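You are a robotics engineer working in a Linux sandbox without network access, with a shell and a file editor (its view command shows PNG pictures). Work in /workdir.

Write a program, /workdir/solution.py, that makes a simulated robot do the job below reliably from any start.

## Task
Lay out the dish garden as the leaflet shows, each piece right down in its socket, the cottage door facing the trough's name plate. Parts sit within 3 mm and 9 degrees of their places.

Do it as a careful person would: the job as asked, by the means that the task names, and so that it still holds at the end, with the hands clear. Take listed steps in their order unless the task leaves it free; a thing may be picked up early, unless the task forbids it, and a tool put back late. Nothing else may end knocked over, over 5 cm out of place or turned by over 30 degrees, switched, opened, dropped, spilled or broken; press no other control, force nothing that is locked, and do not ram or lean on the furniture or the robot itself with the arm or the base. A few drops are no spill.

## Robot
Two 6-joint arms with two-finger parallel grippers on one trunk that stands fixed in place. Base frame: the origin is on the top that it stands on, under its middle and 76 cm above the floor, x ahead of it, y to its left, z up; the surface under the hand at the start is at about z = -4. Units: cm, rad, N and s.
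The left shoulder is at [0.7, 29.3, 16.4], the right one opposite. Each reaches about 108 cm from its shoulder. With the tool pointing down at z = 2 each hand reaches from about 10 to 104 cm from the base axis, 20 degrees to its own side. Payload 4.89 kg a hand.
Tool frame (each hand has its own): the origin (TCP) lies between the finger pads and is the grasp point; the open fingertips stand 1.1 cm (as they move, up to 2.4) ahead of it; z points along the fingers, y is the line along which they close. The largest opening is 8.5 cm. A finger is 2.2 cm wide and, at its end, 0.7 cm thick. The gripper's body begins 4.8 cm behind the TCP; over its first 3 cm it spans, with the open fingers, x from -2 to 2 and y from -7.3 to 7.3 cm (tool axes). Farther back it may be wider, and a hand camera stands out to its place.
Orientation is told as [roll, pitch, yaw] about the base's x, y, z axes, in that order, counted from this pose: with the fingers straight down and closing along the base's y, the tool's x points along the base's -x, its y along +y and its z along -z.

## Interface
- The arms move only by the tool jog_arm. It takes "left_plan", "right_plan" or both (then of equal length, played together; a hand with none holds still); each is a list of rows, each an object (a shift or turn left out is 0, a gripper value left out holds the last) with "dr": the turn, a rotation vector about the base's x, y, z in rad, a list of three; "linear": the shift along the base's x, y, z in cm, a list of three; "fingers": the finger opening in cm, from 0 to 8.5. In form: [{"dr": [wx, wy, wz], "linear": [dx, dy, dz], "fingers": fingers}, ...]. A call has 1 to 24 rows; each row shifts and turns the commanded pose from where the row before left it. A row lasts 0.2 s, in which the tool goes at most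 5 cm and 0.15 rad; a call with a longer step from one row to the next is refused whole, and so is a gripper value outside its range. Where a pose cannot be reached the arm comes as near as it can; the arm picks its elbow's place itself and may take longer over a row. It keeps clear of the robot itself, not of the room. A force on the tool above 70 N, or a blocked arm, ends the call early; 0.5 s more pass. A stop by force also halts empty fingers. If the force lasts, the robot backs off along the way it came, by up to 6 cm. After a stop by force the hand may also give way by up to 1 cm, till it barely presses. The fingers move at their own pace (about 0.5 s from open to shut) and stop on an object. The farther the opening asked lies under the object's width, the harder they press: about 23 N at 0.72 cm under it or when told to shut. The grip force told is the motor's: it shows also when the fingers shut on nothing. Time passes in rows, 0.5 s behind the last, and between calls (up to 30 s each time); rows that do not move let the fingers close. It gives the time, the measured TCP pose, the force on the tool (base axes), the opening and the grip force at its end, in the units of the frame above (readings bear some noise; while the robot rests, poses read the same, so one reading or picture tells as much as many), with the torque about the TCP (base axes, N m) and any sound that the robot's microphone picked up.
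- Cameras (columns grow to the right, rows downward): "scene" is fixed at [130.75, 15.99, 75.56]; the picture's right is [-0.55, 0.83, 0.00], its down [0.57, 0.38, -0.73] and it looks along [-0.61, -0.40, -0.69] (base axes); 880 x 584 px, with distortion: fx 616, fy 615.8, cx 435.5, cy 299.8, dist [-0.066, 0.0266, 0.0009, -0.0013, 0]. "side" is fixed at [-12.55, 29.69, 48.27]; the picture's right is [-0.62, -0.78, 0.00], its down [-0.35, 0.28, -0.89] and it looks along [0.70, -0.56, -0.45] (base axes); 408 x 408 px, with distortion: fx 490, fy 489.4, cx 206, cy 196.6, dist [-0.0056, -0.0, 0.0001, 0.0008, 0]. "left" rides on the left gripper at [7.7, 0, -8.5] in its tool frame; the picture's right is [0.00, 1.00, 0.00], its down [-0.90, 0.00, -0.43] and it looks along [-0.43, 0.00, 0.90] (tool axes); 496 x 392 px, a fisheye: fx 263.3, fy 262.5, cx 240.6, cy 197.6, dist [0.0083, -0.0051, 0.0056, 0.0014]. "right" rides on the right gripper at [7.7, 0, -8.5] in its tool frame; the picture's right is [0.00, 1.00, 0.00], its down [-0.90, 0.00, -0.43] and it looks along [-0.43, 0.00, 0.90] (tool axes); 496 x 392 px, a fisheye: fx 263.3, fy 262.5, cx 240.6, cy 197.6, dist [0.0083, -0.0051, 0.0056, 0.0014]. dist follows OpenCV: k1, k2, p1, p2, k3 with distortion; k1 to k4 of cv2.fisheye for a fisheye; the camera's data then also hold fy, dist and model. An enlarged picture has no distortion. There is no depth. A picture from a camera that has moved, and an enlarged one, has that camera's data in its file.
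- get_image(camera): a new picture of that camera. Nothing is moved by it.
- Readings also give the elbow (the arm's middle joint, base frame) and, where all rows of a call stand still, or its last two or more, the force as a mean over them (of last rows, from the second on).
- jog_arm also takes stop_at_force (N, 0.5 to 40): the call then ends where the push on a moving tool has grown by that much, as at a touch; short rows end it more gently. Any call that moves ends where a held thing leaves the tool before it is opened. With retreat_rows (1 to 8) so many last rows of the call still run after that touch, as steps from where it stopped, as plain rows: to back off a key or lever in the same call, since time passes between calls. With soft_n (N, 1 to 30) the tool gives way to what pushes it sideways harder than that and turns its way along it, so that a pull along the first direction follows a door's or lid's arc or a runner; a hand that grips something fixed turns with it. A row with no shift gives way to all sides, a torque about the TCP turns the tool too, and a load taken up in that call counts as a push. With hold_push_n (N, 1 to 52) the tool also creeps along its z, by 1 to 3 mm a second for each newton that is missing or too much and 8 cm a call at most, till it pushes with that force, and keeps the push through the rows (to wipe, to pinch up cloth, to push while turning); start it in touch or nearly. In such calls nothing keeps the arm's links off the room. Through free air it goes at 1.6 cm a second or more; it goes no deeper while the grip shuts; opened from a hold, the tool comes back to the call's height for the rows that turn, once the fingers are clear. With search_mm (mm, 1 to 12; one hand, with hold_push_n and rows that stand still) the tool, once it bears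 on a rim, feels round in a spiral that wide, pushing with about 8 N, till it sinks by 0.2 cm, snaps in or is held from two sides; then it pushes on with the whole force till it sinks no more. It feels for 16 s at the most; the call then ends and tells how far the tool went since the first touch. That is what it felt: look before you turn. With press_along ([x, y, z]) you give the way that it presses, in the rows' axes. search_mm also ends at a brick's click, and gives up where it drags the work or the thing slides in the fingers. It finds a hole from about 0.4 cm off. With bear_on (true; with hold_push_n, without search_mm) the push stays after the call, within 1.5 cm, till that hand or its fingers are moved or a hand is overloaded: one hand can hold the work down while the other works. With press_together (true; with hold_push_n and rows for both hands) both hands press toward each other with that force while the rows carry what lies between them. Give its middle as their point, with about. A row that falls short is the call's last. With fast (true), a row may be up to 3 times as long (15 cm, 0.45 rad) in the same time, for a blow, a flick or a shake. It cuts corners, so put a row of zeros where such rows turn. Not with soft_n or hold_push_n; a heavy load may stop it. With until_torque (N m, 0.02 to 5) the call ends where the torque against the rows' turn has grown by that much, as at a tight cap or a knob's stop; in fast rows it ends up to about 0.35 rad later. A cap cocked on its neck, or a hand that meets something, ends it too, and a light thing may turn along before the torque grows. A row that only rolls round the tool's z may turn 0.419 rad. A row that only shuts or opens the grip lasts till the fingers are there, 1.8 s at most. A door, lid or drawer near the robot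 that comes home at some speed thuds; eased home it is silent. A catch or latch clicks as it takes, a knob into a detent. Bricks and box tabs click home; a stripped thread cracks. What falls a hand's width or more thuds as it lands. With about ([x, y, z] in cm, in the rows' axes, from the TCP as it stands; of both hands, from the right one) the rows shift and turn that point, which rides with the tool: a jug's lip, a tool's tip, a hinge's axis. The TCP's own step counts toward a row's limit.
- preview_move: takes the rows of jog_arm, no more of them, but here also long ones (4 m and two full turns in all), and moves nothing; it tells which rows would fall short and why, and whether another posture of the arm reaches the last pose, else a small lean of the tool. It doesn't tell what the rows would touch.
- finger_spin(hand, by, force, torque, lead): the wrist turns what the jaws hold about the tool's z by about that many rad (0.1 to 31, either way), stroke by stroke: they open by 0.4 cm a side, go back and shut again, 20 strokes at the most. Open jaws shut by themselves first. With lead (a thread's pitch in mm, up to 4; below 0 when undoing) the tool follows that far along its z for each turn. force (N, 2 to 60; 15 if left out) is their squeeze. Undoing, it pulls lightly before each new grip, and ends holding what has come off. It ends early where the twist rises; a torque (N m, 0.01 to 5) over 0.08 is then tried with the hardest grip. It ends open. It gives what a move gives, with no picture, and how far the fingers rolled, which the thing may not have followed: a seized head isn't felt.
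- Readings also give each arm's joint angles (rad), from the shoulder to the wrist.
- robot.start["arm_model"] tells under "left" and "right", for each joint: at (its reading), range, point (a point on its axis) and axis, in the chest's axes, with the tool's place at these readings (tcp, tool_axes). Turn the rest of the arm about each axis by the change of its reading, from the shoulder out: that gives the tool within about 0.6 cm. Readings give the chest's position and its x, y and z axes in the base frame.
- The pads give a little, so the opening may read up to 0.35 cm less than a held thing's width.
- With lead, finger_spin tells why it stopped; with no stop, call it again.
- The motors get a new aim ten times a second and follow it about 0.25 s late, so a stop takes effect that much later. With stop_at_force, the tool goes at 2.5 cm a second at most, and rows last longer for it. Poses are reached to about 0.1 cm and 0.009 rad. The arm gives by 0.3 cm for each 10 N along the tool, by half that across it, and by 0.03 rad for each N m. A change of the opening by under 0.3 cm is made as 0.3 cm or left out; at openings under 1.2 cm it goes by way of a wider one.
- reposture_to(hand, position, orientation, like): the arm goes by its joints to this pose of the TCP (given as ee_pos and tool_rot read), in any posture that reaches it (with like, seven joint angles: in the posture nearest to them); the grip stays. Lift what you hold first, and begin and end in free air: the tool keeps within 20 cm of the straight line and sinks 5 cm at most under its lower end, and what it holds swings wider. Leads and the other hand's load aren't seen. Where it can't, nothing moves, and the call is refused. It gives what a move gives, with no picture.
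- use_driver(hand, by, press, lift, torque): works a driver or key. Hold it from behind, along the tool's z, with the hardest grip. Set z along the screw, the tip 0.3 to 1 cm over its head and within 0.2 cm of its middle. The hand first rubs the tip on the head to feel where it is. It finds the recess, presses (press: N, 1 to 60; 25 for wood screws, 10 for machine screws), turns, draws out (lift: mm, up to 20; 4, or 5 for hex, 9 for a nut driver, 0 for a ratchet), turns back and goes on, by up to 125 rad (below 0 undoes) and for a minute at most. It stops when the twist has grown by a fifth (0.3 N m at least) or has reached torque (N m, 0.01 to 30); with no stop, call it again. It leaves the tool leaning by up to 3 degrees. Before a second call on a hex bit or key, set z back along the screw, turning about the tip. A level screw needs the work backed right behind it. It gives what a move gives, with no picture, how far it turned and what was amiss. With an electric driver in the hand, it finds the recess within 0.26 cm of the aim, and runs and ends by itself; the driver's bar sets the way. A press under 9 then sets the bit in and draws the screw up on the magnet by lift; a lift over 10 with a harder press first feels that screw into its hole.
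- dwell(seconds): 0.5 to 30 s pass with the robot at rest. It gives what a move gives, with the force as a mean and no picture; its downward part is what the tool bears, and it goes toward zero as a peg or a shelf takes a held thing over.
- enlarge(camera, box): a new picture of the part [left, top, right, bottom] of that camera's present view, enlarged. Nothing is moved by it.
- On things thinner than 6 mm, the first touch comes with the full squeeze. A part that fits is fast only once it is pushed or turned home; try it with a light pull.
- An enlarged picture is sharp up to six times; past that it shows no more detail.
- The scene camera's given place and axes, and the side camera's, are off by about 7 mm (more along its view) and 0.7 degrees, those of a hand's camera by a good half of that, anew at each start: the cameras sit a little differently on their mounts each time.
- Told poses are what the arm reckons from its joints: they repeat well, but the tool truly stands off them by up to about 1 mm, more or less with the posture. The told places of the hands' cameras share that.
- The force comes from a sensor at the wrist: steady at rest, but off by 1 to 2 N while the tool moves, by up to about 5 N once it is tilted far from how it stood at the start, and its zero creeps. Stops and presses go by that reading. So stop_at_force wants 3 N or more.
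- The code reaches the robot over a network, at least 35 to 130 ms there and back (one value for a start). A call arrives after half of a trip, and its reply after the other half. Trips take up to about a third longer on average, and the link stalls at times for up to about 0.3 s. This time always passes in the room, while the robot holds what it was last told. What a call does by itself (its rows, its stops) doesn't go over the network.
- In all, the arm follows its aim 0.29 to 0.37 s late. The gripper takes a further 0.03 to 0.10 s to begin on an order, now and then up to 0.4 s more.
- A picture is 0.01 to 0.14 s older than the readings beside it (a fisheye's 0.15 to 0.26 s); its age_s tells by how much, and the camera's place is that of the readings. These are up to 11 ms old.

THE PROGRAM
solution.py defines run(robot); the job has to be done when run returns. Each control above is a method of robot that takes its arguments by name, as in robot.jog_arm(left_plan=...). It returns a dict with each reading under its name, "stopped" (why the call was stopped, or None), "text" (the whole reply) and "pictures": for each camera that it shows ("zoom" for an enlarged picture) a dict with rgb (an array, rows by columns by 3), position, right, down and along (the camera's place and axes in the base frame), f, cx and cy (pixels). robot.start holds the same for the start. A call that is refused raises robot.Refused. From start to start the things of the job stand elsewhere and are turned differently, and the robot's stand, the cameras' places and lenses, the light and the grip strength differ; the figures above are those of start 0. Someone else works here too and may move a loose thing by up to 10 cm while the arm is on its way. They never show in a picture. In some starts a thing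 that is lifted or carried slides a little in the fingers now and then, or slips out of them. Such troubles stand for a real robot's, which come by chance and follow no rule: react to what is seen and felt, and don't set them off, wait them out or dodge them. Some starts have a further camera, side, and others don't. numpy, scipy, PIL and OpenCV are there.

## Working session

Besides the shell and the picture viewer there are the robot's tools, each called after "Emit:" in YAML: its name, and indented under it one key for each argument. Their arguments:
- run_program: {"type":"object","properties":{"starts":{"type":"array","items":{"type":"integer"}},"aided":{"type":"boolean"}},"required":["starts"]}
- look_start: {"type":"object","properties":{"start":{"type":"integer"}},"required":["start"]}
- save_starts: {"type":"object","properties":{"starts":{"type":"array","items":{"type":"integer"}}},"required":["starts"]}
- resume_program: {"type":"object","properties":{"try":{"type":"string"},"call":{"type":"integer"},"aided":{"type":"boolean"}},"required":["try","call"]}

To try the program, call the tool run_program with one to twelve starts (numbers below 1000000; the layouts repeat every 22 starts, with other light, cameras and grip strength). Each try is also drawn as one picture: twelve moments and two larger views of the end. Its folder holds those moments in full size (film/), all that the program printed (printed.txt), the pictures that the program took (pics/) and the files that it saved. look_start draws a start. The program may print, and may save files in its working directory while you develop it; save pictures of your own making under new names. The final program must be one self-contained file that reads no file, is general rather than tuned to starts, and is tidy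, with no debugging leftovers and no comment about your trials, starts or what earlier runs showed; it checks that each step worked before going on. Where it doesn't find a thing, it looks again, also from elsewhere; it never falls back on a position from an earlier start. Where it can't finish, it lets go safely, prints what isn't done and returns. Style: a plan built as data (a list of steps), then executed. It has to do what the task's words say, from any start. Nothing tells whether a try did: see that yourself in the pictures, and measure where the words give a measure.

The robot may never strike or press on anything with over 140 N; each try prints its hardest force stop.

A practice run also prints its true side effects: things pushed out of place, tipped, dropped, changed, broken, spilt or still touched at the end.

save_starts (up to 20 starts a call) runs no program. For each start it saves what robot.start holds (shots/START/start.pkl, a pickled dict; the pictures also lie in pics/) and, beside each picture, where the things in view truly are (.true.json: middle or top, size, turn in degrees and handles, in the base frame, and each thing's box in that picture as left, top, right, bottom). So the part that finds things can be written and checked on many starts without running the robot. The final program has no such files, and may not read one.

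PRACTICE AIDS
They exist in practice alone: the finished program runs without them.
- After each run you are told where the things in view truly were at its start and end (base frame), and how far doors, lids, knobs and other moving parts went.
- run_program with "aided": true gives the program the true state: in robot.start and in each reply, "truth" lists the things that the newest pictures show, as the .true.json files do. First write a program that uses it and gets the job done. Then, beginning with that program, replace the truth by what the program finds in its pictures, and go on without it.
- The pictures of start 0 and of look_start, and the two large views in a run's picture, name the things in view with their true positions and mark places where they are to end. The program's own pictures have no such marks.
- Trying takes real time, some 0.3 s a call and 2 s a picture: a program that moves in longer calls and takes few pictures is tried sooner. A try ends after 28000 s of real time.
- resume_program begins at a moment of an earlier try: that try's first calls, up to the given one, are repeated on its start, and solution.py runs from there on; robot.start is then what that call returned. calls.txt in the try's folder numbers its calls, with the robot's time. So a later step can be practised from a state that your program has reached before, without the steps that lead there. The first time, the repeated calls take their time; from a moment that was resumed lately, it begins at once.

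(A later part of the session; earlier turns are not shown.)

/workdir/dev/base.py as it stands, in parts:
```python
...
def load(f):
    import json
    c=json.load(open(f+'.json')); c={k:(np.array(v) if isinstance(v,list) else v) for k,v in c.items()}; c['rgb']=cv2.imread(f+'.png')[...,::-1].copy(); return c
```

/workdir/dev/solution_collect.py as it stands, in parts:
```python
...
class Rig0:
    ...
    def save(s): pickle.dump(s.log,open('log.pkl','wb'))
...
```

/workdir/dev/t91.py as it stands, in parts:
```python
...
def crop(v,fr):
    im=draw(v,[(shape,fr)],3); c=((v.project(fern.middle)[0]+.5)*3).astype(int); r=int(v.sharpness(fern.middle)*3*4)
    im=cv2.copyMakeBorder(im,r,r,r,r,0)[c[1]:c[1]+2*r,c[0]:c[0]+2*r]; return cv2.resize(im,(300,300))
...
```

```bash
cd /workdir; cat > /tmp/mont.py <<'EOF'
import sys, glob, json
from PIL import Image, ImageDraw
import numpy as np
d='runs/039_start507/pics/'
lo,hi=int(sys.argv[1]),int(sys.argv[2])
fs=[f for f in sorted(glob.glob(d+'*_zoom.png')) if lo<=int(f.split('/')[-1][:3])<=hi]
W=260
cols=6
rows=(len(fs)+cols-1)//cols
im=Image.new('RGB',(W*cols,W*rows))
for i,f in enumerate(fs):
    a=Image.open(f).convert('RGB'); a.thumbnail((W,W))
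    j=json.load(open(f.replace('.png','.json')))
    dr=ImageDraw.Draw(a); dr.rectangle((0,0,W,12),fill=(0,0,0)); dr.text((2,0),f.split('/')[-1][:3]+' '+str(np.round(j.get('position',[0,0,0]),0)),fill=(255,255,0))
    im.paste(a,(W*(i%cols),W*(i//cols)))
im.save(sys.argv[3]); print(len(fs))
EOF
python /tmp/mont.py 1 146 /tmp/m1.png; sed -n 1,125p runs/039_start507/calls.txt | tr '\n' ';'
```

```text
46
1 0.1 s enlarge;2 5.3 s jog_arm;3 5.4 s enlarge;4 9.0 s jog_arm;5 9.1 s enlarge;6 11.5 s jog_arm;7 11.6 s enlarge;8 15.8 s jog_arm;9 15.8 s enlarge;10 20.4 s jog_arm;11 20.5 s enlarge;12 26.9 s jog_arm;13 32.4 s jog_arm;14 35.2 s jog_arm;15 40.8 s jog_arm;16 43.7 s jog_arm;17 43.8 s enlarge;18 46.4 s jog_arm;19 46.5 s enlarge;20 49.9 s jog_arm;21 50.0 s enlarge;22 53.0 s jog_arm;23 53.1 s enlarge;24 57.3 s jog_arm;25 67.4 s jog_arm;26 67.5 s enlarge;27 67.9 s enlarge;28 68.0 s enlarge;29 68.2 s enlarge;30 86.2 s jog_arm;31 86.3 s enlarge;32 91.9 s jog_arm;33 92.8 s jog_arm;34 92.9 s enlarge;35 93.1 s enlarge;36 101.8 s jog_arm;37 101.9 s enlarge;38 104.2 s jog_arm;39 104.3 s enlarge;40 104.5 s enlarge;41 112.4 s jog_arm;42 114.2 s jog_arm;43 114.3 s enlarge;44 116.7 s jog_arm;45 116.8 s enlarge;46 119.3 s jog_arm;47 119.5 s enlarge;48 123.6 s jog_arm;49 123.7 s enlarge;50 127.3 s jog_arm;51 127.4 s enlarge;52 129.5 s jog_arm;53 129.6 s enlarge;54 133.1 s jog_arm;55 133.2 s enlarge;56 143.8 s jog_arm;57 143.9 s enlarge;58 144.0 s enlarge;59 149.8 s jog_arm;60 154.3 s jog_arm;61 155.5 s jog_arm;62 157.1 s jog_arm;63 158.8 s jog_arm;64 160.5 s jog_arm;65 166.1 s jog_arm;66 167.4 s jog_arm;67 171.4 s jog_arm;68 171.5 s enlarge;69 171.6 s enlarge;70 173.5 s jog_arm;71 176.1 s jog_arm;72 177.4 s jog_arm;73 179.6 s jog_arm;74 189.3 s jog_arm;75 194.9 s jog_arm;76 195.8 s jog_arm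;77 195.9 s enlarge;78 196.1 s enlarge;79 199.4 s jog_arm;80 203.9 s jog_arm;81 205.1 s jog_arm;82 206.4 s jog_arm;83 208.1 s jog_arm;84 209.9 s jog_arm;85 215.5 s jog_arm;86 217.0 s jog_arm;87 217.2 s enlarge;88 219.8 s jog_arm;89 220.0 s enlarge;90 220.1 s enlarge;91 222.9 s jog_arm;92 224.1 s jog_arm;93 228.0 s jog_arm;94 229.3 s jog_arm;95 230.9 s jog_arm;96 231.0 s enlarge;97 231.2 s enlarge;98 239.3 s jog_arm;99 242.4 s jog_arm;100 248.0 s jog_arm;101 249.3 s jog_arm;102 249.4 s enlarge;103 249.6 s enlarge;104 251.1 s jog_arm;105 255.6 s jog_arm;106 256.8 s jog_arm;107 258.1 s jog_arm;108 259.9 s jog_arm;109 261.6 s jog_arm;110 263.4 s jog_arm;111 264.8 s jog_arm;112 266.4 s jog_arm;113 267.9 s jog_arm;114 268.1 s enlarge;115 268.2 s enlarge;116 273.6 s jog_arm;117 273.7 s enlarge;118 274.0 s enlarge;119 274.1 s enlarge;120 274.3 s enlarge;121 279.2 s jog_arm;122 279.3 s enlarge;123 284.9 s jog_arm;124 286.1 s jog_arm;125 286.2 s enlarge;
```

View /tmp/m1.png

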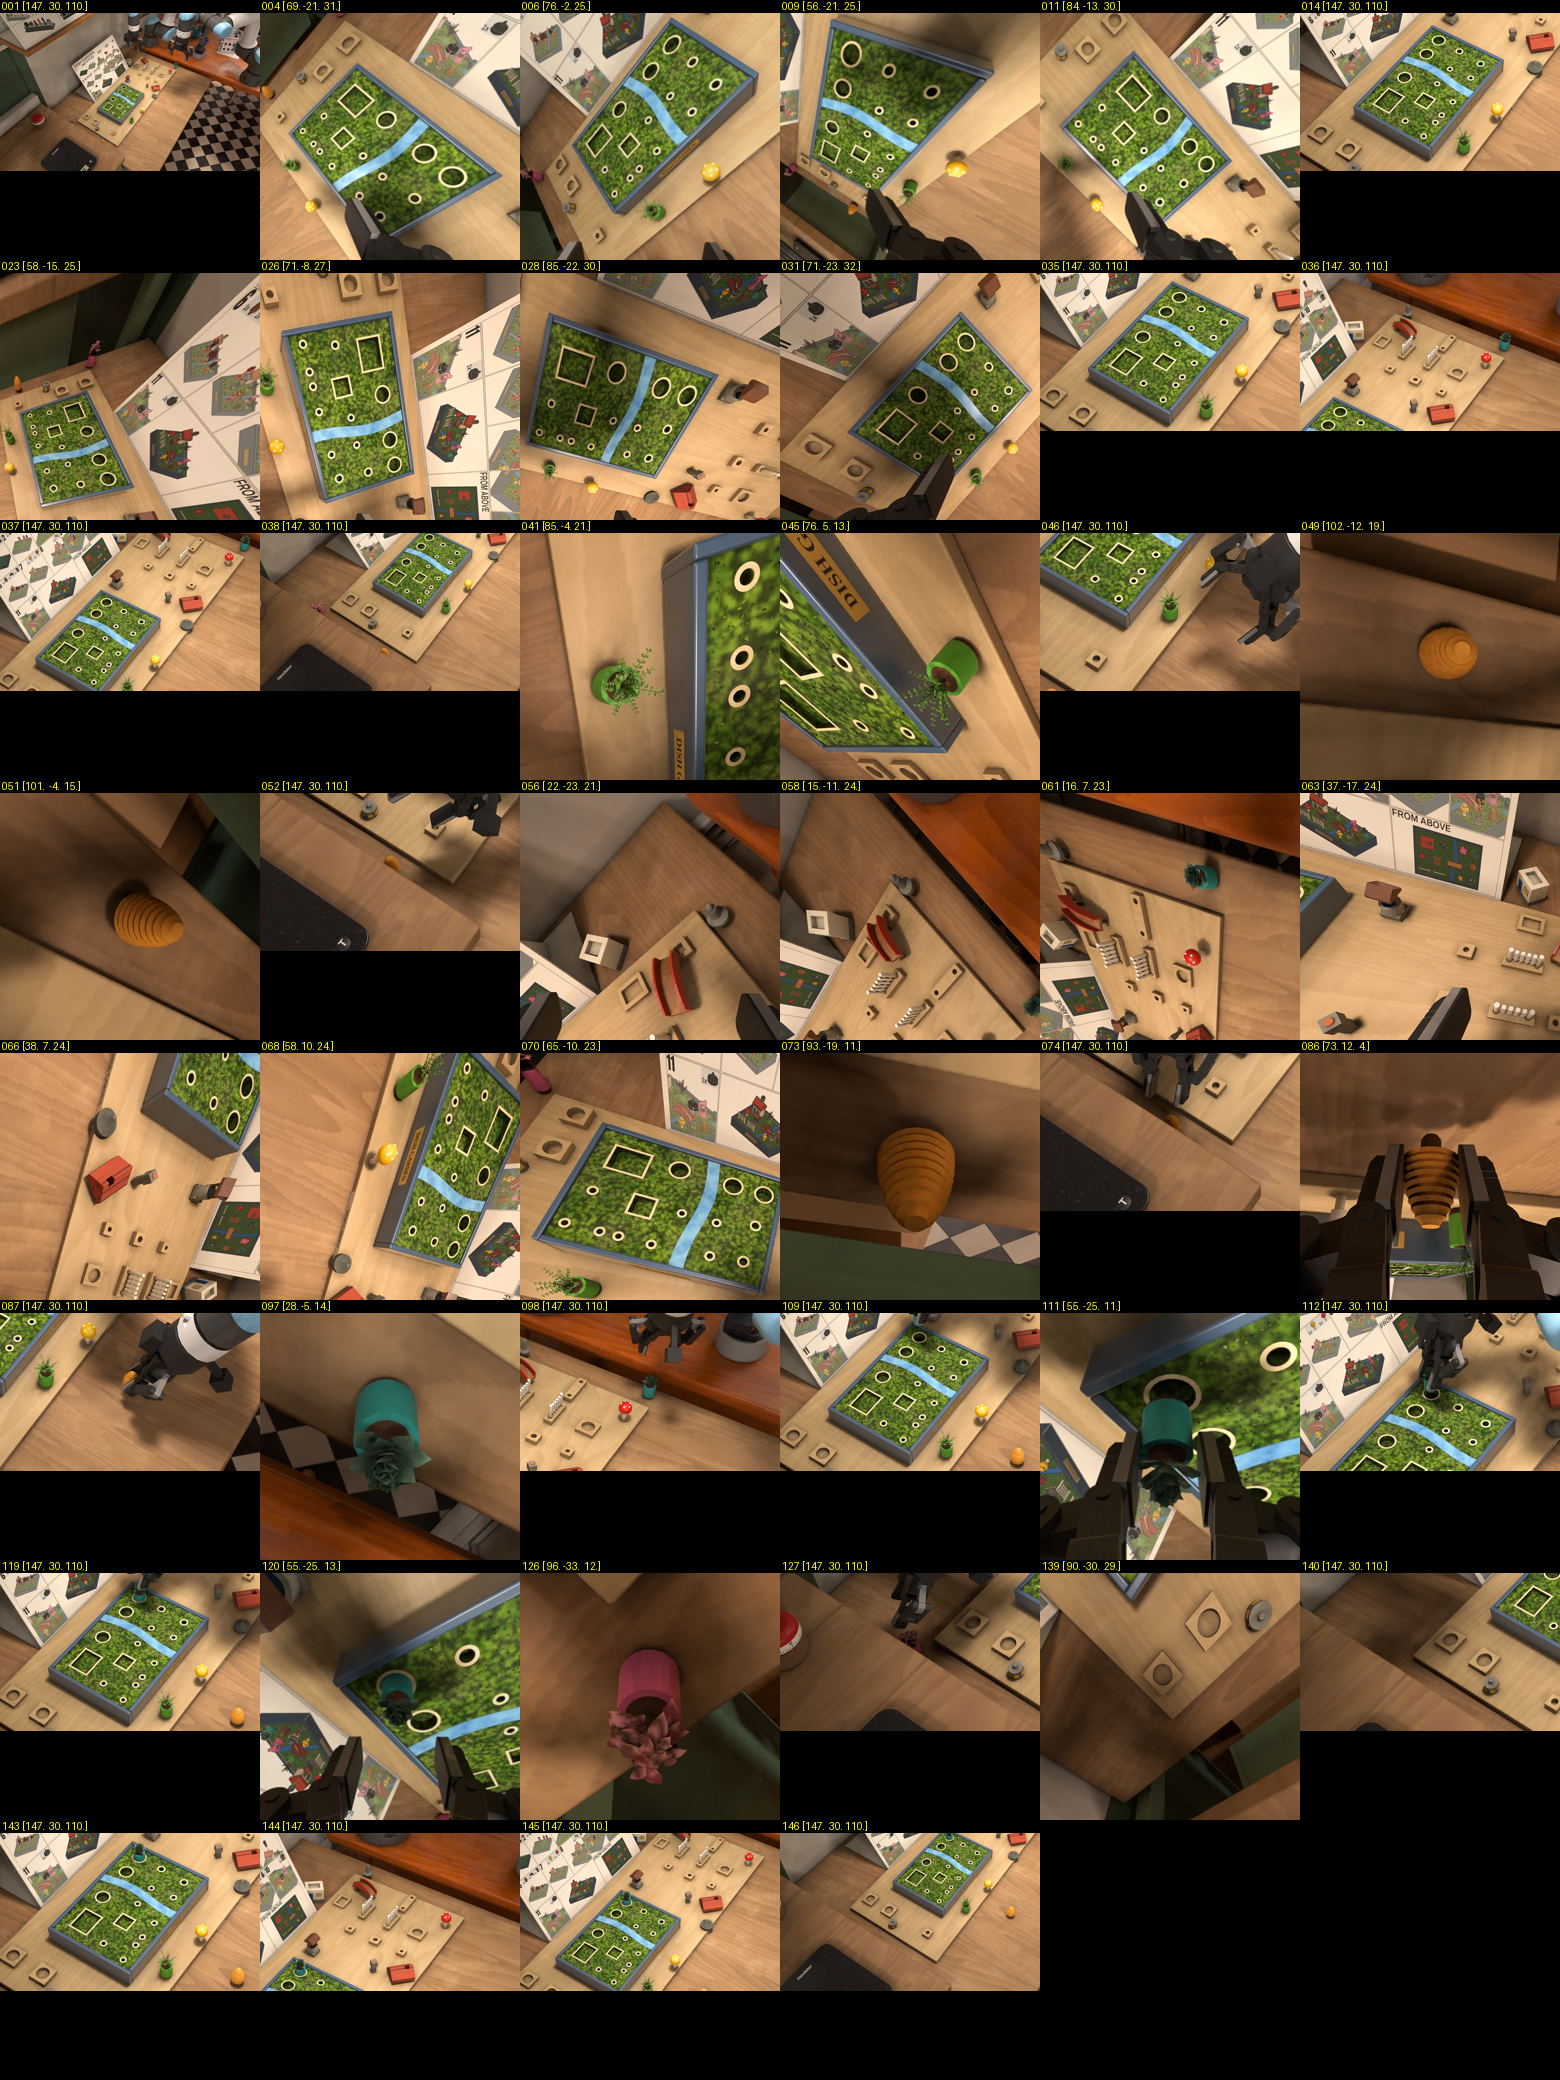

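```bash
cd /workdir; ls src; grep -n "OVER_TABLE" src/*.py; grep -n "^def \|^class \|    def " src/[h-n]_*.py | head -120
```

```text
a_geometry.py
b_arm.py
c_space.py
d_paints.py
e_shapes.py
f_sight.py
g_kit.py
h_bench.py
i_finding.py
j_moves.py
k_rig.py
l_plan.py
m_scout.py
n_job.py
src/c_space.py:23:OVER_TABLE = block((TABLE_X[0] + 2, TABLE_X[1] - 2), (TABLE_Y[0], TABLE_Y[1] - 4), (-80, 20))
src/c_space.py:72:            room = np.minimum(room, -distance_to(placed([OVER_TABLE], self.room), tool_at(side, q)[:, :3, 3]))
src/h_bench.py:21:def ring_parts():
src/h_bench.py:30:def shape_of(solids, plain):
src/h_bench.py:35:def hull_of(balls):
src/h_bench.py:47:def finger_shape(opening):
src/h_bench.py:55:def arm_blockers(side, q, tool, opening, own_camera):
src/h_bench.py:67:def within(points, xs, ys, border=0.0):
src/h_bench.py:72:def impassable(space):
src/h_bench.py:77:def ground_under(trough, points):
src/h_bench.py:83:def level_grid(xs, ys, z, cell):
src/h_bench.py:88:def moss_pattern(points, margin=0.0):
src/h_bench.py:97:def spot_trough(view, middle, span, yaws, cell):
src/h_bench.py:115:def yaw_of(frame):
src/h_bench.py:119:def find_trough(view):
src/h_bench.py:126:def track_trough(trough, view):
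src/h_bench.py:136:def ring_match(trough, view):
src/h_bench.py:148:def calibrate(trough, views):
src/h_bench.py:156:    def unpack(values):
src/h_bench.py:161:    def residuals(scaled):
src/i_finding.py:9:def tilt_of(frame):
src/i_finding.py:13:def standing_on(level, frame):
src/i_finding.py:15:    def prior(other):
src/i_finding.py:20:def best_of(findings):
src/i_finding.py:24:def facing(shape, frame, views):
src/i_finding.py:37:class Search:
src/i_finding.py:40:    def __init__(self, kind, views, spot, span, space):
src/i_finding.py:54:    def placed(self, rotation, count=None):
src/i_finding.py:68:    def rough(self, rotations, count):
src/i_finding.py:74:    def settle(self, frame, standing):
src/i_finding.py:91:    def standing(self):
src/i_finding.py:94:    def around(self, frame):
src/i_finding.py:99:    def upright_or_leaning(self):
src/i_finding.py:103:    def tumbled(self, starts=18):
src/i_finding.py:109:def marked_spots(view, marks, space):
src/i_finding.py:127:def views_of(views, spot, count=2):
src/i_finding.py:141:class Piece:
src/i_finding.py:157:    def middle(self):
src/i_finding.py:160:    def found(self, finding, studied=False):
src/i_finding.py:163:    def lost(self, near_spot):
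src/i_finding.py:168:def in_the_way(pieces, but=None):
src/i_finding.py:172:def is_taken(pieces, point):
src/i_finding.py:176:def discover(pieces, new_views, other_views, space):
src/i_finding.py:204:def distinct(spots):
src/j_moves.py:14:def top_of(solid):
src/j_moves.py:18:def tall_solids(pieces):
src/j_moves.py:22:def ceiling_at(space, point):
src/j_moves.py:28:def raised(space, tools, balls):
src/j_moves.py:35:def loaded_hand_balls(kind, pinch, grip):
src/j_moves.py:40:def squared(kind, frame):
src/j_moves.py:47:def shortfall(room, least, enough):
src/j_moves.py:52:def cheapest(moves):
src/j_moves.py:56:class Planner:
src/j_moves.py:62:    def __init__(self, space, kind, others, shunned):
src/j_moves.py:69:    def reaches(self, frame):
src/j_moves.py:76:    def _reach(self, frame, holds):
src/j_moves.py:101:    def _joints(side, low, high, wanted):
src/j_moves.py:110:    def _arm_costs(self, side, joints, wanted):
src/j_moves.py:121:    def hop(self, start, end, purpose):
src/j_moves.py:143:    def _detour(self, side, postures):
src/j_moves.py:148:    def stage_spots(self):
src/j_moves.py:155:    def stagings(self, spot, upright):
src/j_moves.py:164:    def way(self, start, goal, lying=True):
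src/j_moves.py:178:    def fetch(self, frame):
src/j_moves.py:197:    def toward(self, frame, goal):
src/j_moves.py:204:    def aside(self, frame):
src/j_moves.py:210:    def has_room(self, side, tool, opening):
src/j_moves.py:217:    def parking(self, side, tool):
src/j_moves.py:230:    def is_passable(self, move, frame):
src/j_moves.py:241:    def best(self, frame, goal=None):
src/k_rig.py:7:def steps_between(tools):
src/k_rig.py:14:class Rig:
src/k_rig.py:17:    def __init__(self, robot):
src/k_rig.py:23:    def take(self, reading):
src/k_rig.py:28:    def tool(self, side):
src/k_rig.py:32:    def opening(self, side):
src/k_rig.py:35:    def jog(self, side, rows, **options):
src/k_rig.py:47:    def play(self, side, tools, opening=None, **options):
src/k_rig.py:60:    def line(self, side, goal, pace):
src/k_rig.py:66:    def glide(self, side, goal, pace=2.0):
src/k_rig.py:71:    def feel(self, side, goal, pace, force):
src/k_rig.py:75:    def grip(self, side, opening):
src/k_rig.py:78:    def wait(self, seconds=0.5):
src/k_rig.py:83:    def follow(self, side, path, opening=None):
src/k_rig.py:95:    def raw_pixels(self, name, points):
src/k_rig.py:106:    def look(self, name, points=None):
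src/m_scout.py:11:class Scout:
src/m_scout.py:14:    def __init__(self, robot):
src/m_scout.py:20:    def others(self, but=None):
src/m_scout.py:23:    def mind_pieces(self):
src/m_scout.py:26:    def go(self, posture, opening=None, effort=400):
src/m_scout.py:34:    def rest(self):
src/m_scout.py:37:    def use(self, side):
src/m_scout.py:43:    def unfold(self):
src/m_scout.py:50:    def look(self, name, spot, radius):
src/m_scout.py:55:    def look_from(self, spot, radius, sight, distance, sides=None):
src/m_scout.py:66:    def look_round(self, spot, radius, count, skip=0):
src/m_scout.py:72:    def look_across(self, spot, radius, axis, views):
src/m_scout.py:74:        def slant(way):
src/m_scout.py:82:    def look_over_table(self):
src/m_scout.py:87:    def unhidden(self, views, piece):
src/m_scout.py:91:    def sight_trough(self):
src/m_scout.py:102:    def find_the_trough(self):
src/m_scout.py:118:    def watch_trough(self):
src/m_scout.py:132:    def lookouts(self, last_seen):
src/m_scout.py:146:    def find(self, wanted):
src/m_scout.py:157:    def find_the_pieces(self):
src/m_scout.py:160:    def study(self, piece):
src/m_scout.py:181:    def locate(self, piece):
src/m_scout.py:197:    def confirm(self, piece):
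src/m_scout.py:225:    def follow(self, piece, track, delay=0.5):
src/n_job.py:14:class Gardener(Scout):
src/n_job.py:17:    def __init__(self, robot):
src/n_job.py:22:    def tool(self):
src/n_job.py:25:    def support_of(self, piece):
src/n_job.py:28:    def place_of(self, piece):
src/n_job.py:32:    def base_of(self, piece):
src/n_job.py:37:    def planner(self, piece):
src/n_job.py:41:    def hover(self, move):
src/n_job.py:47:    def approach(self, piece, goal):
src/n_job.py:64:    def waylay(self, piece, goal):
src/n_job.py:66:        def speed():
```

```bash
cd /workdir; ls runs | tail -20; ls runs/039_start500; cat dev/ev.py | head -80
```

```text
034_start407
034_start408
034_start409
034_start410
035_start405
036_start405
037_start405
038_start405
039_start500
039_start501
039_start502
039_start503
039_start504
039_start505
039_start506
039_start507
039_start508
039_start509
039_start510
039_start511
calls.txt
film
film.png
pics
printed.txt
solution.py
import sys,json,glob,re,numpy as np
NOM={'plug echeveria':[(-10.8,-5.6,2.0)],'plug nerve plant':[(-6,-5.5,1.9)],'plug fern':[(2,-5.5,2.3)],'cottage':[(8.7,-4.5,1.9)],'cottage roof':[(8.7,-4.5,5.0)],'cottage chimney':[(7.5,-4.5,6.7)],
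'straw beehive':[(-10.6,0,1.5)],'garden bridge':[(-2.8,1.2,1.3)],'wishing well':[(4.7,1.7,2.5)],'garden toadstool':[(-5.6,6.2,1.5),(11,1.4,1.5)],'picket fence':[(3.8,6.6,1.4),(10,6.6,1.4)],
'lantern post':[(-10.1,5.8,1.6)],'lantern firebox':[(-10.1,5.8,4.2)],'lantern roof':[(-10.1,5.8,5.9)]}
PER={'cottage':360,'cottage roof':360,'cottage chimney':90,'garden bridge':180,'wishing well':180,'picket fence':180}
def judge(things):
    """things: (name, centre, yaw, tilt)"""
    o=np.array(next(c for n,c,_,_ in things if n=='cottage'))[:2]-(8.7,-4.5)
    P=[(n,np.array(c),y,t,np.array(min(NOM[n],key=lambda p:np.linalg.norm(np.array(c)[:2]-o-p[:2])))) for n,c,y,t in things if n in NOM]
    G=[p for p in P if 'plug' not in p[0] and np.linalg.norm(p[1][:2]-o-p[4][:2])<1]
    A=np.array([p[4][:2] for p in G]); B=np.array([p[1][:2] for p in G]); a,b=A-A.mean(0),B-B.mean(0)
    th=np.arctan2((a[:,0]*b[:,1]-a[:,1]*b[:,0]).sum(),(a*b).sum()); R=np.array([[np.cos(th),-np.sin(th)],[np.sin(th),np.cos(th)]]); t=B.mean(0)-R@A.mean(0)
    bad=[]; worst=np.zeros(3)
    for n,c,y,tl,p in P:
        d=np.linalg.norm(c[:2]-R@p[:2]-t); dz=abs(c[2]-p[2]); per=PER.get(n); dy=abs((y-180-np.degrees(th)+per/2)%per-per/2) if per else 0
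        if d>(.42 if 'plug' in n else .25) or dz>.15 or dy>7 or (tl or 0)>5: bad.append(f'{n} d{d:.2f} dz{dz:.1f} yaw{dy:.0f} tilt{tl}')
        elif 'plug' not in n: worst=np.maximum(worst,[d,dz,max(dy,tl or 0)])
    drift=t-[79.8,-19.275]; drift-=np.round(drift/5)*5
    return f"n{len(P)} drift {drift.round(2)} {np.degrees(th):.1f}deg worst {worst.round(2)} "+('BAD '+'; '.join(bad) if bad else 'ok')
if __name__=='__main__':
    for run in sorted(glob.glob('/workdir/runs/'+sys.argv[1]+'_*')):
        T=json.load(open(run+'/end.json'))['things']; out=open(run+'/out.txt').read()
        print(run[14:],judge([(t['name'],t['centre'],t['yaw'],t['tilt']) for t in T]),'| lean',re.findall(r'(\w+ \w+) leant on something, up to (\d+)',out),'sound',len(re.findall('sound',out)),out.splitlines()[-1].split('end')[1][:30])
```

```bash
cd /workdir; cat src/c_space.py; sed -n 1,260p src/n_job.py
```

```text
# ---------------------------------------------------------------- the room and ways through it

# The trough's frame has its origin under the trough's middle at z = 0, and its y points to the name plate.
# The trough and its board can slide; the room's frame is where the trough's frame is first seen.
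TABLE_Z, BOARD_Z, MOSS_Z = -4.0, -2.8, 0.6
TABLE_X, TABLE_Y = (-58.4, 32.1), (-37.0, 43.4)
BOARD_X, BOARD_Y = (-52.2, 26.5), (-15.9, 15.9)
TROUGH_X, TROUGH_Y, TROUGH_TOP = (-13.9, 13.9), (-9.4, 9.4), 1.0
FURNITURE = {
    "wall": block((-230, 170), (-70, -37.0), (-80, 200)),
    "low shelf": block((-49.4, 42), (-70, -15.33), (54.2, 150)),
    "high shelf": block((-230, -48.8), (-70, -15.53), (66.8, 150)),
    "bracket": block((-2.5, 2.5), (-6, 20.9), (0, 14), pose([-85.35, -34.73, 53.65], spin(0.5 * X))),
    "robot's table": block((-140, -60.7), (-35, 120), (-80, 0)),
    "things behind the robot": block((-140, -91), (-35, 120), (0, 28)),
    "counter": block((34.5, 100), (-40, 26), (-80, 10.7)),
    "things on the counter": block((37, 100), (-40, 30), (5, 17)),
    "leaflet": block((-33.3, 8.8), (0, 30.5), (0, 8), pose([0, -15.9, -4], spin(2.085 * X))),
    "leaflet stand": block((-33.3, 8.8), (-37, -23.6), (-4, 9)),
}
CLUTTER_TOP = 3.6
CLUTTER = block(TABLE_X, TABLE_Y, (-80, CLUTTER_TOP))
OVER_TABLE = block((TABLE_X[0] + 2, TABLE_X[1] - 2), (TABLE_Y[0], TABLE_Y[1] - 4), (-80, 20))
# The right elbow passes under the wall bracket only folded and swung toward the wall.
ELBOW_GATE = np.array([
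    [-0.25, -0.60, 2.70, 2.75, 1.2, 0], [-0.52, -0.40, 2.76, 3.30, 1.0, 0], [-0.63, -0.29, 2.76, 3.75, 1.0, 0],
    [-0.65, -0.20, 2.76, 3.85, 1.0, 0], [-0.56, -0.11, 2.76, 3.85, 1.0, 0], [-0.30, 0.00, 2.70, 3.70, 1.0, 0],
    [0.15, 0.08, 2.35, 2.75, 1.3, 0],
])
RESTS = {"right": np.array([0.9, 0.4, 0.7, 1.6, 1.57, 0]), "left": np.array([-0.6, -0.2, 2.0, 1.8, 1.57, 0])}
RAISING = np.array([0, -0.5, -0.5, -1, 0, 0])
SCATTER = np.array([0.4, 0.25, 0.35, 0.5, 0.3, 0.3])
MARGIN, ARM_MARGIN = 0.7, 3.0


class Space:
    """Knows what stands where, and finds joint paths that keep clear of it."""

    def __init__(self):
        self.room, self.trough = np.eye(4), np.eye(4)
        self.postures = {}
        self.riding = {side: coarse_hand_balls(WIDEST) for side in SIDES}
        self.loaded = None
        self.fixtures, self.clutter, self.tall = {}, CLUTTER, []
        self.random = np.random.default_rng(0)

    def furniture(self):
        return placed(self.fixtures.values(), self.room) + MAST

    def link_room(self, side, q, count=LINK_START[4]):
        """Room to spare between an arm's first `count` balls and all that stands about, and between hand and arm."""
        centres, radii = arm_balls(side, q, self.riding[side])
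        first, hand, own = LINK_START[1], LINK_START[4] + 2, LINK_START[2] + 9
        solids = self.furniture() + placed([self.clutter], self.room) + self.tall
        gaps = distance_to(solids, centres[:, first:count], 5.0 + radii.max()) - radii[first:count]
        to_itself = ball_gaps(centres[:, hand:], radii[hand:], centres[:, :own], radii[:own])
        return np.minimum(gaps.min(1) - MARGIN, to_itself - 2 * MARGIN)

    def mate_room(self, side, q, mate_posture):
        mate = mate_of(side)
        own, other = arm_balls(side, q, self.riding[side]), arm_balls(mate, mate_posture, self.riding[mate])
        return ball_gaps(*own, *other) - ARM_MARGIN

    def working_room(self, side, q, count=LINK_START[4]):
        """Room to spare for an arm while the other one rests."""
        return np.minimum(self.link_room(side, q, count), self.mate_room(side, q, RESTS[mate_of(side)]))

    def travel_room(self, side, q):
        """Room to spare for a whole arm, which travels above all that is on the table and keeps its load over it."""
        room = np.minimum(self.link_room(side, q, None), self.mate_room(side, q, self.postures[mate_of(side)]))
        if side == self.loaded:
            room = np.minimum(room, -distance_to(placed([OVER_TABLE], self.room), tool_at(side, q)[:, :3, 3]))
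        return room

    def is_open(self, side, a, b, allowance=()):
        """Whether the straight joint move from a to b is clear.

        `allowance` lists (posture, lack) pairs: postures that are short of room already, from which
        the arm may move off as long as that gets no worse.
        """
        q = np.linspace(a, b, 2 + int(joint_distance(a, b) / 1.5))
        for part in (q[::5], q):
            room = self.travel_room(side, part)
            need = np.zeros(len(part))
            for posture, lack in allowance:
                need = np.minimum(need, lack - 0.1 + 0.04 * joint_distance(part, posture))
            if np.any(room < need) or np.any(wrist_reach(part) < 7):
                return False
        return True

    def route(self, side, goal, effort=400):
        """Joint postures from the present one to the goal, joined by clear straight moves, or None."""
        start = self.postures[side]
        allowance = [(q, self.travel_room(side, q)[0]) for q in (start, goal)]
        allowance = [(q, lack) for q, lack in allowance if lack < 0]

        def is_open(a, b):
            return self.is_open(side, a, b, allowance)

        if is_open(start, goal):
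            return [start, goal]
        path = self._swing_out(start, goal, is_open) or self._search(start, goal, is_open, effort)
        return path and self._shorten(path, is_open)

    @staticmethod
    def _swing_out(start, goal, is_open):
        """The shortest clear path of the usual shapes, which raise the hand and swing the turret out on their way."""
        def waypoints(shares, pan, rise):
            return [np.r_[max(q[0], pan), q[1:]] + rise * RAISING for q in start + np.outer(shares, goal - start)]

        paths = [[start, *waypoints(shares, pan, rise), goal]
                 for rise in (0, 0.05, 0.12, 0.25) for pan in (-2, *np.arange(0.15, 1, 0.1))
                 for shares in ([0.25], [0.5], [0.75], [0, 0.5], [0.25, 0.75], [0.5, 1], [0, 1])]
        lengths = [joint_distance(np.array(path[1:]), np.array(path[:-1])).sum() for path in paths]
        for index in np.unique(np.round(lengths, 3), return_index=True)[1]:
            path = paths[index]
            if all(in_limits(q) and is_open(q, q) for q in path[1:-1]) and all(map(is_open, path, path[1:])):
                return path
        return None

    def _search(self, start, goal, is_open, effort):
        """Grows a tree of clear moves from each end until the two meet."""
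        trees = [[start], [goal]], [[-1], [-1]]
        for attempt in range(effort):
            mine = attempt % 2
            aim = start + (goal - start) * self.random.uniform() + self.random.normal(size=6) * SCATTER
            aim = np.clip(aim, JOINT_LOW, JOINT_HIGH)
            for which in (mine, 1 - mine):
                nodes, parents = trees[0][which], trees[1][which]
                nearest = int(np.argmin(joint_distance(np.array(nodes), aim)))
                span = max(joint_distance(nodes[nearest], aim), 1e-6)
                reach = [share for share in (1.0, 12 / span, 4 / span) if share <= 1]
                tip = next((q for q in (nodes[nearest] + share * (aim - nodes[nearest]) for share in reach)
                            if is_open(nodes[nearest], q)), None)
                if tip is None:
                    break
                nodes.append(tip)
                parents.append(nearest)
                if which != mine and np.allclose(tip, aim):
                    halves = [self._branch(trees[0][k], trees[1][k]) for k in (0, 1)]
                    return halves[0][::-1] + halves[1][1:]
                aim = tip
        return None

    @staticmethod
    def _branch(nodes, parents):
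        branch, index = [], len(nodes) - 1
        while index >= 0:
            branch.append(nodes[index])
            index = parents[index]
        return branch

    @staticmethod
    def _shorten(path, is_open):
        short, index = [path[0]], 0
        while index < len(path) - 1:
            index = next(k for k in range(len(path) - 1, index, -1) if k == index + 1 or is_open(path[index], path[k]))
            short.append(path[index])
        return short


def mate_of(side):
    return SIDES[1 - SIDES.index(side)]


def joint_distance(a, b):
    """Roughly how far the arm's parts travel between two postures."""
    return np.linalg.norm((a - b) * JOINT_WEIGHT, axis=-1)


def in_limits(q):
    return bool(np.all((q > JOINT_LOW) & (q < JOINT_HIGH)))


def wrist_reach(q):
    """How far the wrist stands out from the turret; near zero the turret's angle is undefined."""
    lift, bend = q[..., 1], q[..., 1] + q[..., 2]
    return UPPER_ARM * np.sin(lift) + FOREARM * np.sin(bend) + WRIST_LINK * np.cos(bend - q[..., 3])


def tool_attitudes(yaws, tilts, headings):
    """Tool axes for every yaw, with the fingers leaning by every tilt toward every heading."""
    leans = [np.zeros(3)] + [tilt * np.array([np.sin(h), -np.cos(h), 0]) for tilt in tilts for h in headings]
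    return (spin(leans)[:, None] @ spin(np.outer(yaws, Z))[None] @ TOOL_DOWN).reshape(-1, 3, 3)


VIEW_ATTITUDES = tool_attitudes(np.arange(-165, 180, 30) * DEG, np.array([20, 40, 55]) * DEG,
                                np.arange(0, 360, 45) * DEG)
VIEW_RAYS = unit([[np.tan(side), -np.tan(up), 1] for side in (-0.35, 0, 0.35) for up in (0.12, 0.42)])


def viewing_postures(space, side, target, direction, distance):
    """Clear postures in which the hand camera sees the target from about that direction, best first."""
    rays = carry(pose(rotation=CAMERA_IN_TOOL[:3, :3]), VIEW_RAYS)
    target_in_tool = CAMERA_IN_TOOL[:3, 3] + distance * rays
    axes = np.repeat(VIEW_ATTITUDES, len(rays), axis=0)
    offsets = np.tile(target_in_tool, (len(VIEW_ATTITUDES), 1))
    tools = pose(target - (axes @ offsets[..., None])[..., 0], axes)
    q, reachable = joints_for(side, tools)
    eyes = carry(tools, CAMERA_IN_TOOL[:3, 3])
    miss = angle_between(eyes - target, direction)
    cost = miss + joint_distance(q, space.postures[side]) / 250
    order = np.flatnonzero(reachable & (miss < 0.6))
    order = order[np.argsort(cost[order])]
    for first in range(0, len(order), 40):
        batch = order[first:first + 40]
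        for index in batch[space.working_room(side, q[batch], None) > 0.4]:
            sight = np.linspace(eyes[index], target, 16)[:-2]
            if distance_to(space.furniture(), sight).min() > 1.0:
                yield q[index]
# ---------------------------------------------------------------- taking and seating pieces

ATTEMPTS, DESCENTS = 10, 3
HOVER, FAR = 0.9, 90.0
# Seconds for getting ahead of a rolling piece, and for coming down and shutting the fingers.
HEAD_START, GRIP_TIME = 35.0, 6.0
# How far a pose usually strays, and how far it may: along and then round the axes of the tool, or of the base.
IN_HAND = (0.15, 0.05, 0.15, 0.015, 0.06, 0.03), (0.35, 0.08, 0.35, 0.04, 0.2, 0.05)
BY_LEAVES = (0.15, 0.08, 0.15, 0.04, 0.06, 0.04), (0.35, 0.15, 0.35, 0.13, 0.2, 0.13)
IN_SOCKET = (0.08, 0.08, 0.08, 0.02, 0.02, 0.04), (0.4, 0.4, 0.5, 0.15, 0.15, 0.1)
SEATED_SHIFT, SEATED_TURN = 0.25, 6.5 * DEG


class Gardener(Scout):
    """Takes the pieces and seats them. While a piece is held, `grip` is its pose in the tool's frame."""

    def __init__(self, robot):
        super().__init__(robot)
        self.grip, self.squeeze, self.inspected = None, 0.0, False

    @property
    def tool(self):
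        return self.rig.tool(self.side)

    def support_of(self, piece):
        return next((other for other in self.pieces if other.kind.name == piece.step.on), None)

    def place_of(self, piece):
        support = self.support_of(piece)
        return (self.place_of(support) if support else self.space.trough) @ pose(piece.step.foot)

    def base_of(self, piece):
        """The shape and pose of what a piece goes on."""
        support = self.support_of(piece)
        return (support.kind.shape, support.frame) if support else (RINGS, self.space.trough)

    def planner(self, piece):
        self.mind_pieces()
        return Planner(self.space, piece.kind, self.others(piece), piece.shunned)

    def hover(self, move):
        """Brings the open hand to where a move begins."""
        self.use(move.side)
        self.space.riding[move.side] = coarse_hand_balls(move.pinch.span)
        self.go(move.postures[0], move.pinch.span)

    def approach(self, piece, goal):
        """Chooses a move and brings the hand over the piece; gives None if the piece isn't as it seemed."""
        planner, seen = self.planner(piece), NO_MOVE
        for looks_left in (2, 1, 0):
            move = planner.best(piece.frame, goal)
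            if not move.side:
                if piece.studied and goal is not None:
                    self.make_room(piece)
                raise Setback("no hand can take it where it lies")
            note("move", piece, move)  #DBG
            self.hover(move)
            if not looks_left or seen.side == move.side and joint_distance(seen.postures[0], move.postures[0]) < 20:
                return move
            if not self.confirm(piece):
                return self.waylay(piece, goal) if tilt_of(piece.frame) > 0.3 else None
            seen = move

    def waylay(self, piece, goal):
        """Waits over the way of a piece that is rolling off, till it comes by; gives None if it doesn't roll."""
        def speed():
            (start, first), (end, last) = track[0], track[-1]
            return carry(last - first, piece.kind.shape.middle) * [1, 1, 0] / (end - start)

        def pose_at(time):
            return shifted(track[-1][1], speed() * (time - track[-1][0]))

        track = []
        if not (self.follow(piece, track) and self.follow(piece, track, 5) and 0.08 < np.linalg.norm(speed()) < 1):
            return None
        due = self.rig.wait() + HEAD_START
        piece.frame = pose_at(due)
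        move = self.planner(piece).best(piece.frame, goal)
        note("waylay", piece, speed(), due, *[move] * bool(move.side))  #DBG
        if not move.side:
            return None
        move = move._replace(pinch=move.pinch._replace(span=min(move.pinch.span + 2.0, WIDEST)))
        self.hover(move)
        self.follow(piece, track)
        shutting = self.rig.wait(due - GRIP_TIME - self.rig.wait()) + GRIP_TIME
        off = carry(pose_at(shutting), piece.kind.shape.middle) - piece.middle
        note("waited", piece, Finding(1, pose_at(shutting - GRIP_TIME), False), speed(), len(track), shutting, off)  #DBG
        piece.frame = shifted(piece.frame, off * [1, 1, 0])
        return move._replace(take=shifted(move.take, off * [1, 1, 0])) if np.linalg.norm(off) < 4 else None

    def make_room(self, piece):
        """Moves the loose piece aside that lies nearest to this one or to its place."""
        spots = np.array([piece.middle, self.place_of(piece)[:3, 3]])
        loose = [other for other in self.others(piece) if not other.seated]
        gaps = {other: np.linalg.norm(spots - other.middle, axis=1).min() for other in loose}
        if gaps and gaps[nearest := min(gaps, key=gaps.get)] < 14 and self.locate(nearest):
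            self.handle(nearest, None)

    def is_holding(self):
        return self.held is not None and self.rig.opening(self.side) > self.squeeze + 0.2

    def pick(self, piece, move):
        """Takes the piece and lifts it."""
        rig, side = self.rig, self.side
        if rig.feel(side, move.take, 0.5, 8):
            rig.glide(side, move.take, 0.3)
        elif apart(self.tool, move.take)[0] < 0.4:
            rig.glide(side, shifted(self.tool, 0.15 * Z), 0.3)
        else:
            raise Setback("the hand met something on its way down")
        self.squeeze = 0.0 if move.purpose == "fetch" else max(move.pinch.width - 1.0, 0.0)
        rig.grip(side, self.squeeze)
        note("gripped", rig.opening(side), move.pinch.width, rig.reading[side + "_force"])  #DBG
        self.held, self.grip = piece, inv(self.tool) @ piece.frame
        if not self.is_holding():
            piece.rejected.append((piece.middle, UNSEEN))
            raise Setback("the fingers closed on nothing")
        piece.rejected.clear()
        self.space.loaded, self.space.riding[side] = side, loaded_hand_balls(piece.kind, move.pinch, self.grip)
        rig.glide(side, shifted(self.tool, 1.8 * Z), 0.5)
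        rig.glide(side, tool_at(side, move.postures[0])[0])

    def sight(self, piece, goal, base):
        """Measures how the piece sits in the hand; gives the goal as the hand's camera sees it, by its base."""
        shape = piece.kind.shape
        piece.frame = self.tool @ self.grip
        spot = carry(piece.frame, Z)
        own, scene = (self.unhidden(self.look(name, spot, shape.radius + 3.0), piece) for name in (self.side, "scene"))
        if base and own:
            offset = displacement(own[0], *base, [(shape, piece.frame)])
            goal = shifted(goal, offset)
            scene = [registered(view, base[0], shifted(base[1], offset), [(shape, piece.frame)]) for view in scene]
        views = [replace(view, slack=0.02) for view in own] + scene
        spreads = BY_LEAVES if piece.kind.leafy else IN_HAND
        frame, agreed = fit_about(shape, piece.frame, views, self.tool[:3, :3], *spreads)
        note("sight", piece, Finding(agreed, frame, False), "moved", frame[:3, 3] - piece.frame[:3, 3], apart(frame, piece.frame)[1] / DEG, views=views, extra=base and own and (base[0], shifted(base[1], offset), replace(own[0], blockers=[b for b in own[0].blockers if b[0] is not base[0]] + [(shape, frame)])))  #DBG
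        if agreed < (0.5 if piece.kind.leafy else FAINT):
            raise Setback("it doesn't sit in the hand as it should")
        piece.frame, self.grip = frame, inv(self.tool) @ frame
        return goal if piece.kind.repeats else pose(goal[:3, 3], swing(frame[:3, 2], Z) @ frame[:3, :3])

    def bring_over(self, piece, goal, height, base=None):
        """Holds the piece at a height over a goal, by sight; gives the tool's pose that would put it there."""
        rig, side, aim = self.rig, self.side, goal @ inv(self.grip)
        for _ in range(3):
            if not rig.feel(side, shifted(aim, height * Z), 0.5, 6):
                rig.glide(side, shifted(self.tool, HOVER * Z), 0.5)
            before, seen = aim, self.sight(piece, goal, base)
            aim = seen @ inv(self.grip)
            if not self.planner(piece).has_room(side, aim, rig.opening(side)):
                raise Setback("the hand has no room to set it down")
            if np.all(np.less(apart(before, aim), (0.6, 7 * DEG))):
                break
        return aim

    def insert(self, piece, goal):
        """Lowers the piece into its socket, and feels for the socket where it meets the rim."""
        rig, side, depth = self.rig, self.side, piece.step.depth

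        def press(force):
            rig.feel(side, shifted(aim, -0.6 * Z), 0.12, force)
            note("touch", (self.tool - aim)[:3, 3], rig.reading[side + "_force"], bool(rig.reading["stopped"]))  #DBG
            return self.tool[2, 3] - aim[2, 3]

        for _ in range(DESCENTS):
            aim = self.bring_over(piece, goal, depth + HOVER, self.base_of(piece))
            if rig.feel(side, shifted(aim, (depth + 0.4) * Z), 0.3, 6):
                rig.glide(side, shifted(aim, (depth + 0.3) * Z), 0.3)
            short = press(4)
            if short > max(0.3, depth - 0.6):
                rig.jog(side, [STILL] * 3, hold_push_n=10, search_mm=3.5, press_along=[0, 0, -1])
                note("search", (self.tool - aim)[:3, 3], rig.reading[side + "_force"], rig.reading["text"].split("search")[-1][:90].replace("\n", " "))  #DBG
                short = self.tool[2, 3] - aim[2, 3]
            if short > 0.15:
                short = press(8)
            if short < 0.3:
                return
            rig.glide(side, shifted(self.tool, (depth + HOVER - short) * Z), 0.4)
        raise Setback("it doesn't go into its socket")

    def set_down(self, aim):
        """Lowers the tool toward a pose, and on till what it holds bears on the table."""
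        if self.rig.feel(self.side, shifted(aim, 0.7 * Z), 0.5, 5):
            self.rig.feel(self.side, shifted(aim, -2.0 * Z), 0.12, 4)

    def rise(self):
        self.mind_pieces()
        self.rig.glide(self.side, raised(self.space, self.tool, self.space.riding[self.side]), 1.5)

    def let_go(self, opening):
        if self.held:
            self.held.frame = self.tool @ self.grip
        self.held = self.space.loaded = None
        self.rig.grip(self.side, opening)
        self.space.riding[self.side] = coarse_hand_balls(self.rig.opening(self.side))
        self.rise()

    def sits_right(self, piece, frame):
        place, middle = self.place_of(piece), piece.kind.shape.middle
        turn = min(apart(frame, like)[1] for like in place @ piece.kind.same) if piece.kind.repeats else tilt_of(frame)
        return np.linalg.norm(carry(frame, middle) - carry(place, middle)) < SEATED_SHIFT and turn < SEATED_TURN

    def check(self, piece, from_above=True):
        """Looks whether a piece sits right down in its place; where that is in doubt, from further sides too."""
        shape, views = piece.kind.shape, self.watch_trough()
        place = self.place_of(piece)
        spot, radius = carry(place, shape.middle), 8.0
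        for skip in (0, 1)[1 - from_above:]:
            views += self.look_round(spot, radius, 2, skip) if skip else self.look(self.side, spot, radius)
            shown = [registered(view, RINGS, self.space.trough, [(shape, place)])
                     for view in self.unhidden(views, piece)]
            frame, agreed = fit_about(shape, place, shown, np.eye(3), *IN_SOCKET)
            if piece.kind.repeats == 1 and facing(shape, frame, shown) < 0:
                frame = frame @ HALF_TURN
            note("check", piece, Finding(agreed, frame, False), "off", carry(frame, shape.middle) - spot, views=shown)  #DBG
            if agreed > CLEAR and self.sits_right(piece, frame):
                break
        rival = Search(piece.kind, shown, spot, 1.6, self.space).tumbled() if agreed < CLEAR else UNSEEN
        if rival.quality > agreed + 0.03:
            agreed, frame, _ = rival
            note("rival", piece, rival)  #DBG
        if agreed < POSSIBLE or not self.sits_right(piece, frame):
            piece.found(Finding(SURE, frame, False), studied=agreed > LIKELY)
        else:
            piece.frame, piece.studied, piece.seated = place, True, True

    def recover(self, piece):
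        """Frees the hand after a setback; what it still holds is set down on the open table."""
        rig, side = self.rig, self.side
        with suppress(Setback):
            if self.is_holding():
                self.rise()
                self.go(self.planner(piece).parking(side, self.tool))
        with suppress(Setback):
            if self.is_holding():
                corners = carry(self.tool @ self.grip, piece.kind.body.corners)
                self.set_down(shifted(self.tool, (ground_under(self.space.trough, corners) - corners[:, 2]).max() * Z))
        slipped = self.held and not self.is_holding()
        with suppress(Setback):
            self.let_go(max(rig.opening(side), self.squeeze + 1.0) + 1.0)
        piece.standing = piece.studied = False
        if slipped and np.linalg.norm((piece.frame - self.place_of(piece))[:2, 3]) < 1.0:
            self.check(piece)
        elif slipped:
            piece.lost(np.r_[piece.middle[:2], ground_under(self.space.trough, piece.middle) + 1.5])

    def handle(self, piece, goal):
        """Takes a piece to a goal or a step nearer to it; with no goal, to the open table."""
        move, self.inspected = None, False
        try:
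            move = self.approach(piece, goal)
            if move:
                self.carry_out(piece, move)
        except TROUBLES as trouble:
            note("SETBACK", piece, trouble, "" if isinstance(trouble, Setback) else _tb.format_exc())  #DBG
            print(f"{piece.kind.name}: {trouble}")
            piece.shunned += [move] if move else []
            self.recover(piece)

    def carry_out(self, piece, move):
```

```bash
cd /workdir; python - <<'EOF'
from PIL import Image
for s in range(500,512):
    im=Image.open(f'runs/039_start{s}/film.png').convert('RGB')
    w,h=im.size
    c=im.crop((0,600,w,h)).resize((int(w*1.55),int((h-600)*1.55)),Image.LANCZOS)
    c.save(f'/tmp/end{s}.png')
print(im.size)
EOF
for s in $(seq 500 511); do echo "== $s"; cat runs/039_start$s/printed.txt; done; ls -la /tmp/bash_jobs.$UID | tail -3; grep -rl "507" --include=*.txt --include=*.json --include=*.log . 2>/dev/null | grep -v "^./runs/0[0-3][0-9]_start[0-9]*/\(pics\|calls\)" | grep -v "^./shots" | head
```

```text
(1280, 1000)
== 500
lantern roof: the right arm found no way
Every piece was seen to sit in its place.
== 501
cottage roof: the fingers closed on nothing
Every piece was seen to sit in its place.
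== 502
echeveria: it slipped out of the fingers
Every piece was seen to sit in its place.
== 503
cottage: it slipped out of the fingers
yellow toadstool: the fingers closed on nothing
fence: it doesn't go into its socket
Every piece was seen to sit in its place.
== 504
fence: it slipped out of the fingers
Every piece was seen to sit in its place.
== 505
Every piece was seen to sit in its place.
== 506
fern: the hand has no room to set it down
Every piece was seen to sit in its place.
== 507
nerve plant: it slipped out of the fingers
bridge: it slipped out of the fingers
Not done: nerve plant
== 508
cottage: it slipped out of the fingers
Every piece was seen to sit in its place.
== 509
Every piece was seen to sit in its place.
== 510
Every piece was seen to sit in its place.
== 511
Every piece was seen to sit in its place.
drwx------ 3 agent agent 4096 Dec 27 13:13 .
drwxrwxrwt 5 root  root  4096 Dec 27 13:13 ..
drwx------ 2 agent agent 4096 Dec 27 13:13 0d334b44dea7
./runs/024_start72/out.txt
./runs/034_start407/out.txt
./runs/030_start104/out.txt
./runs/032_start341/out.txt
./runs/024_start85/out.txt
./runs/034_start402/out.txt
./runs/034_start401/out.txt
./runs/020_start64/out.txt
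./runs/024_start67/out.txt
./runs/025_start108/out.txt
```

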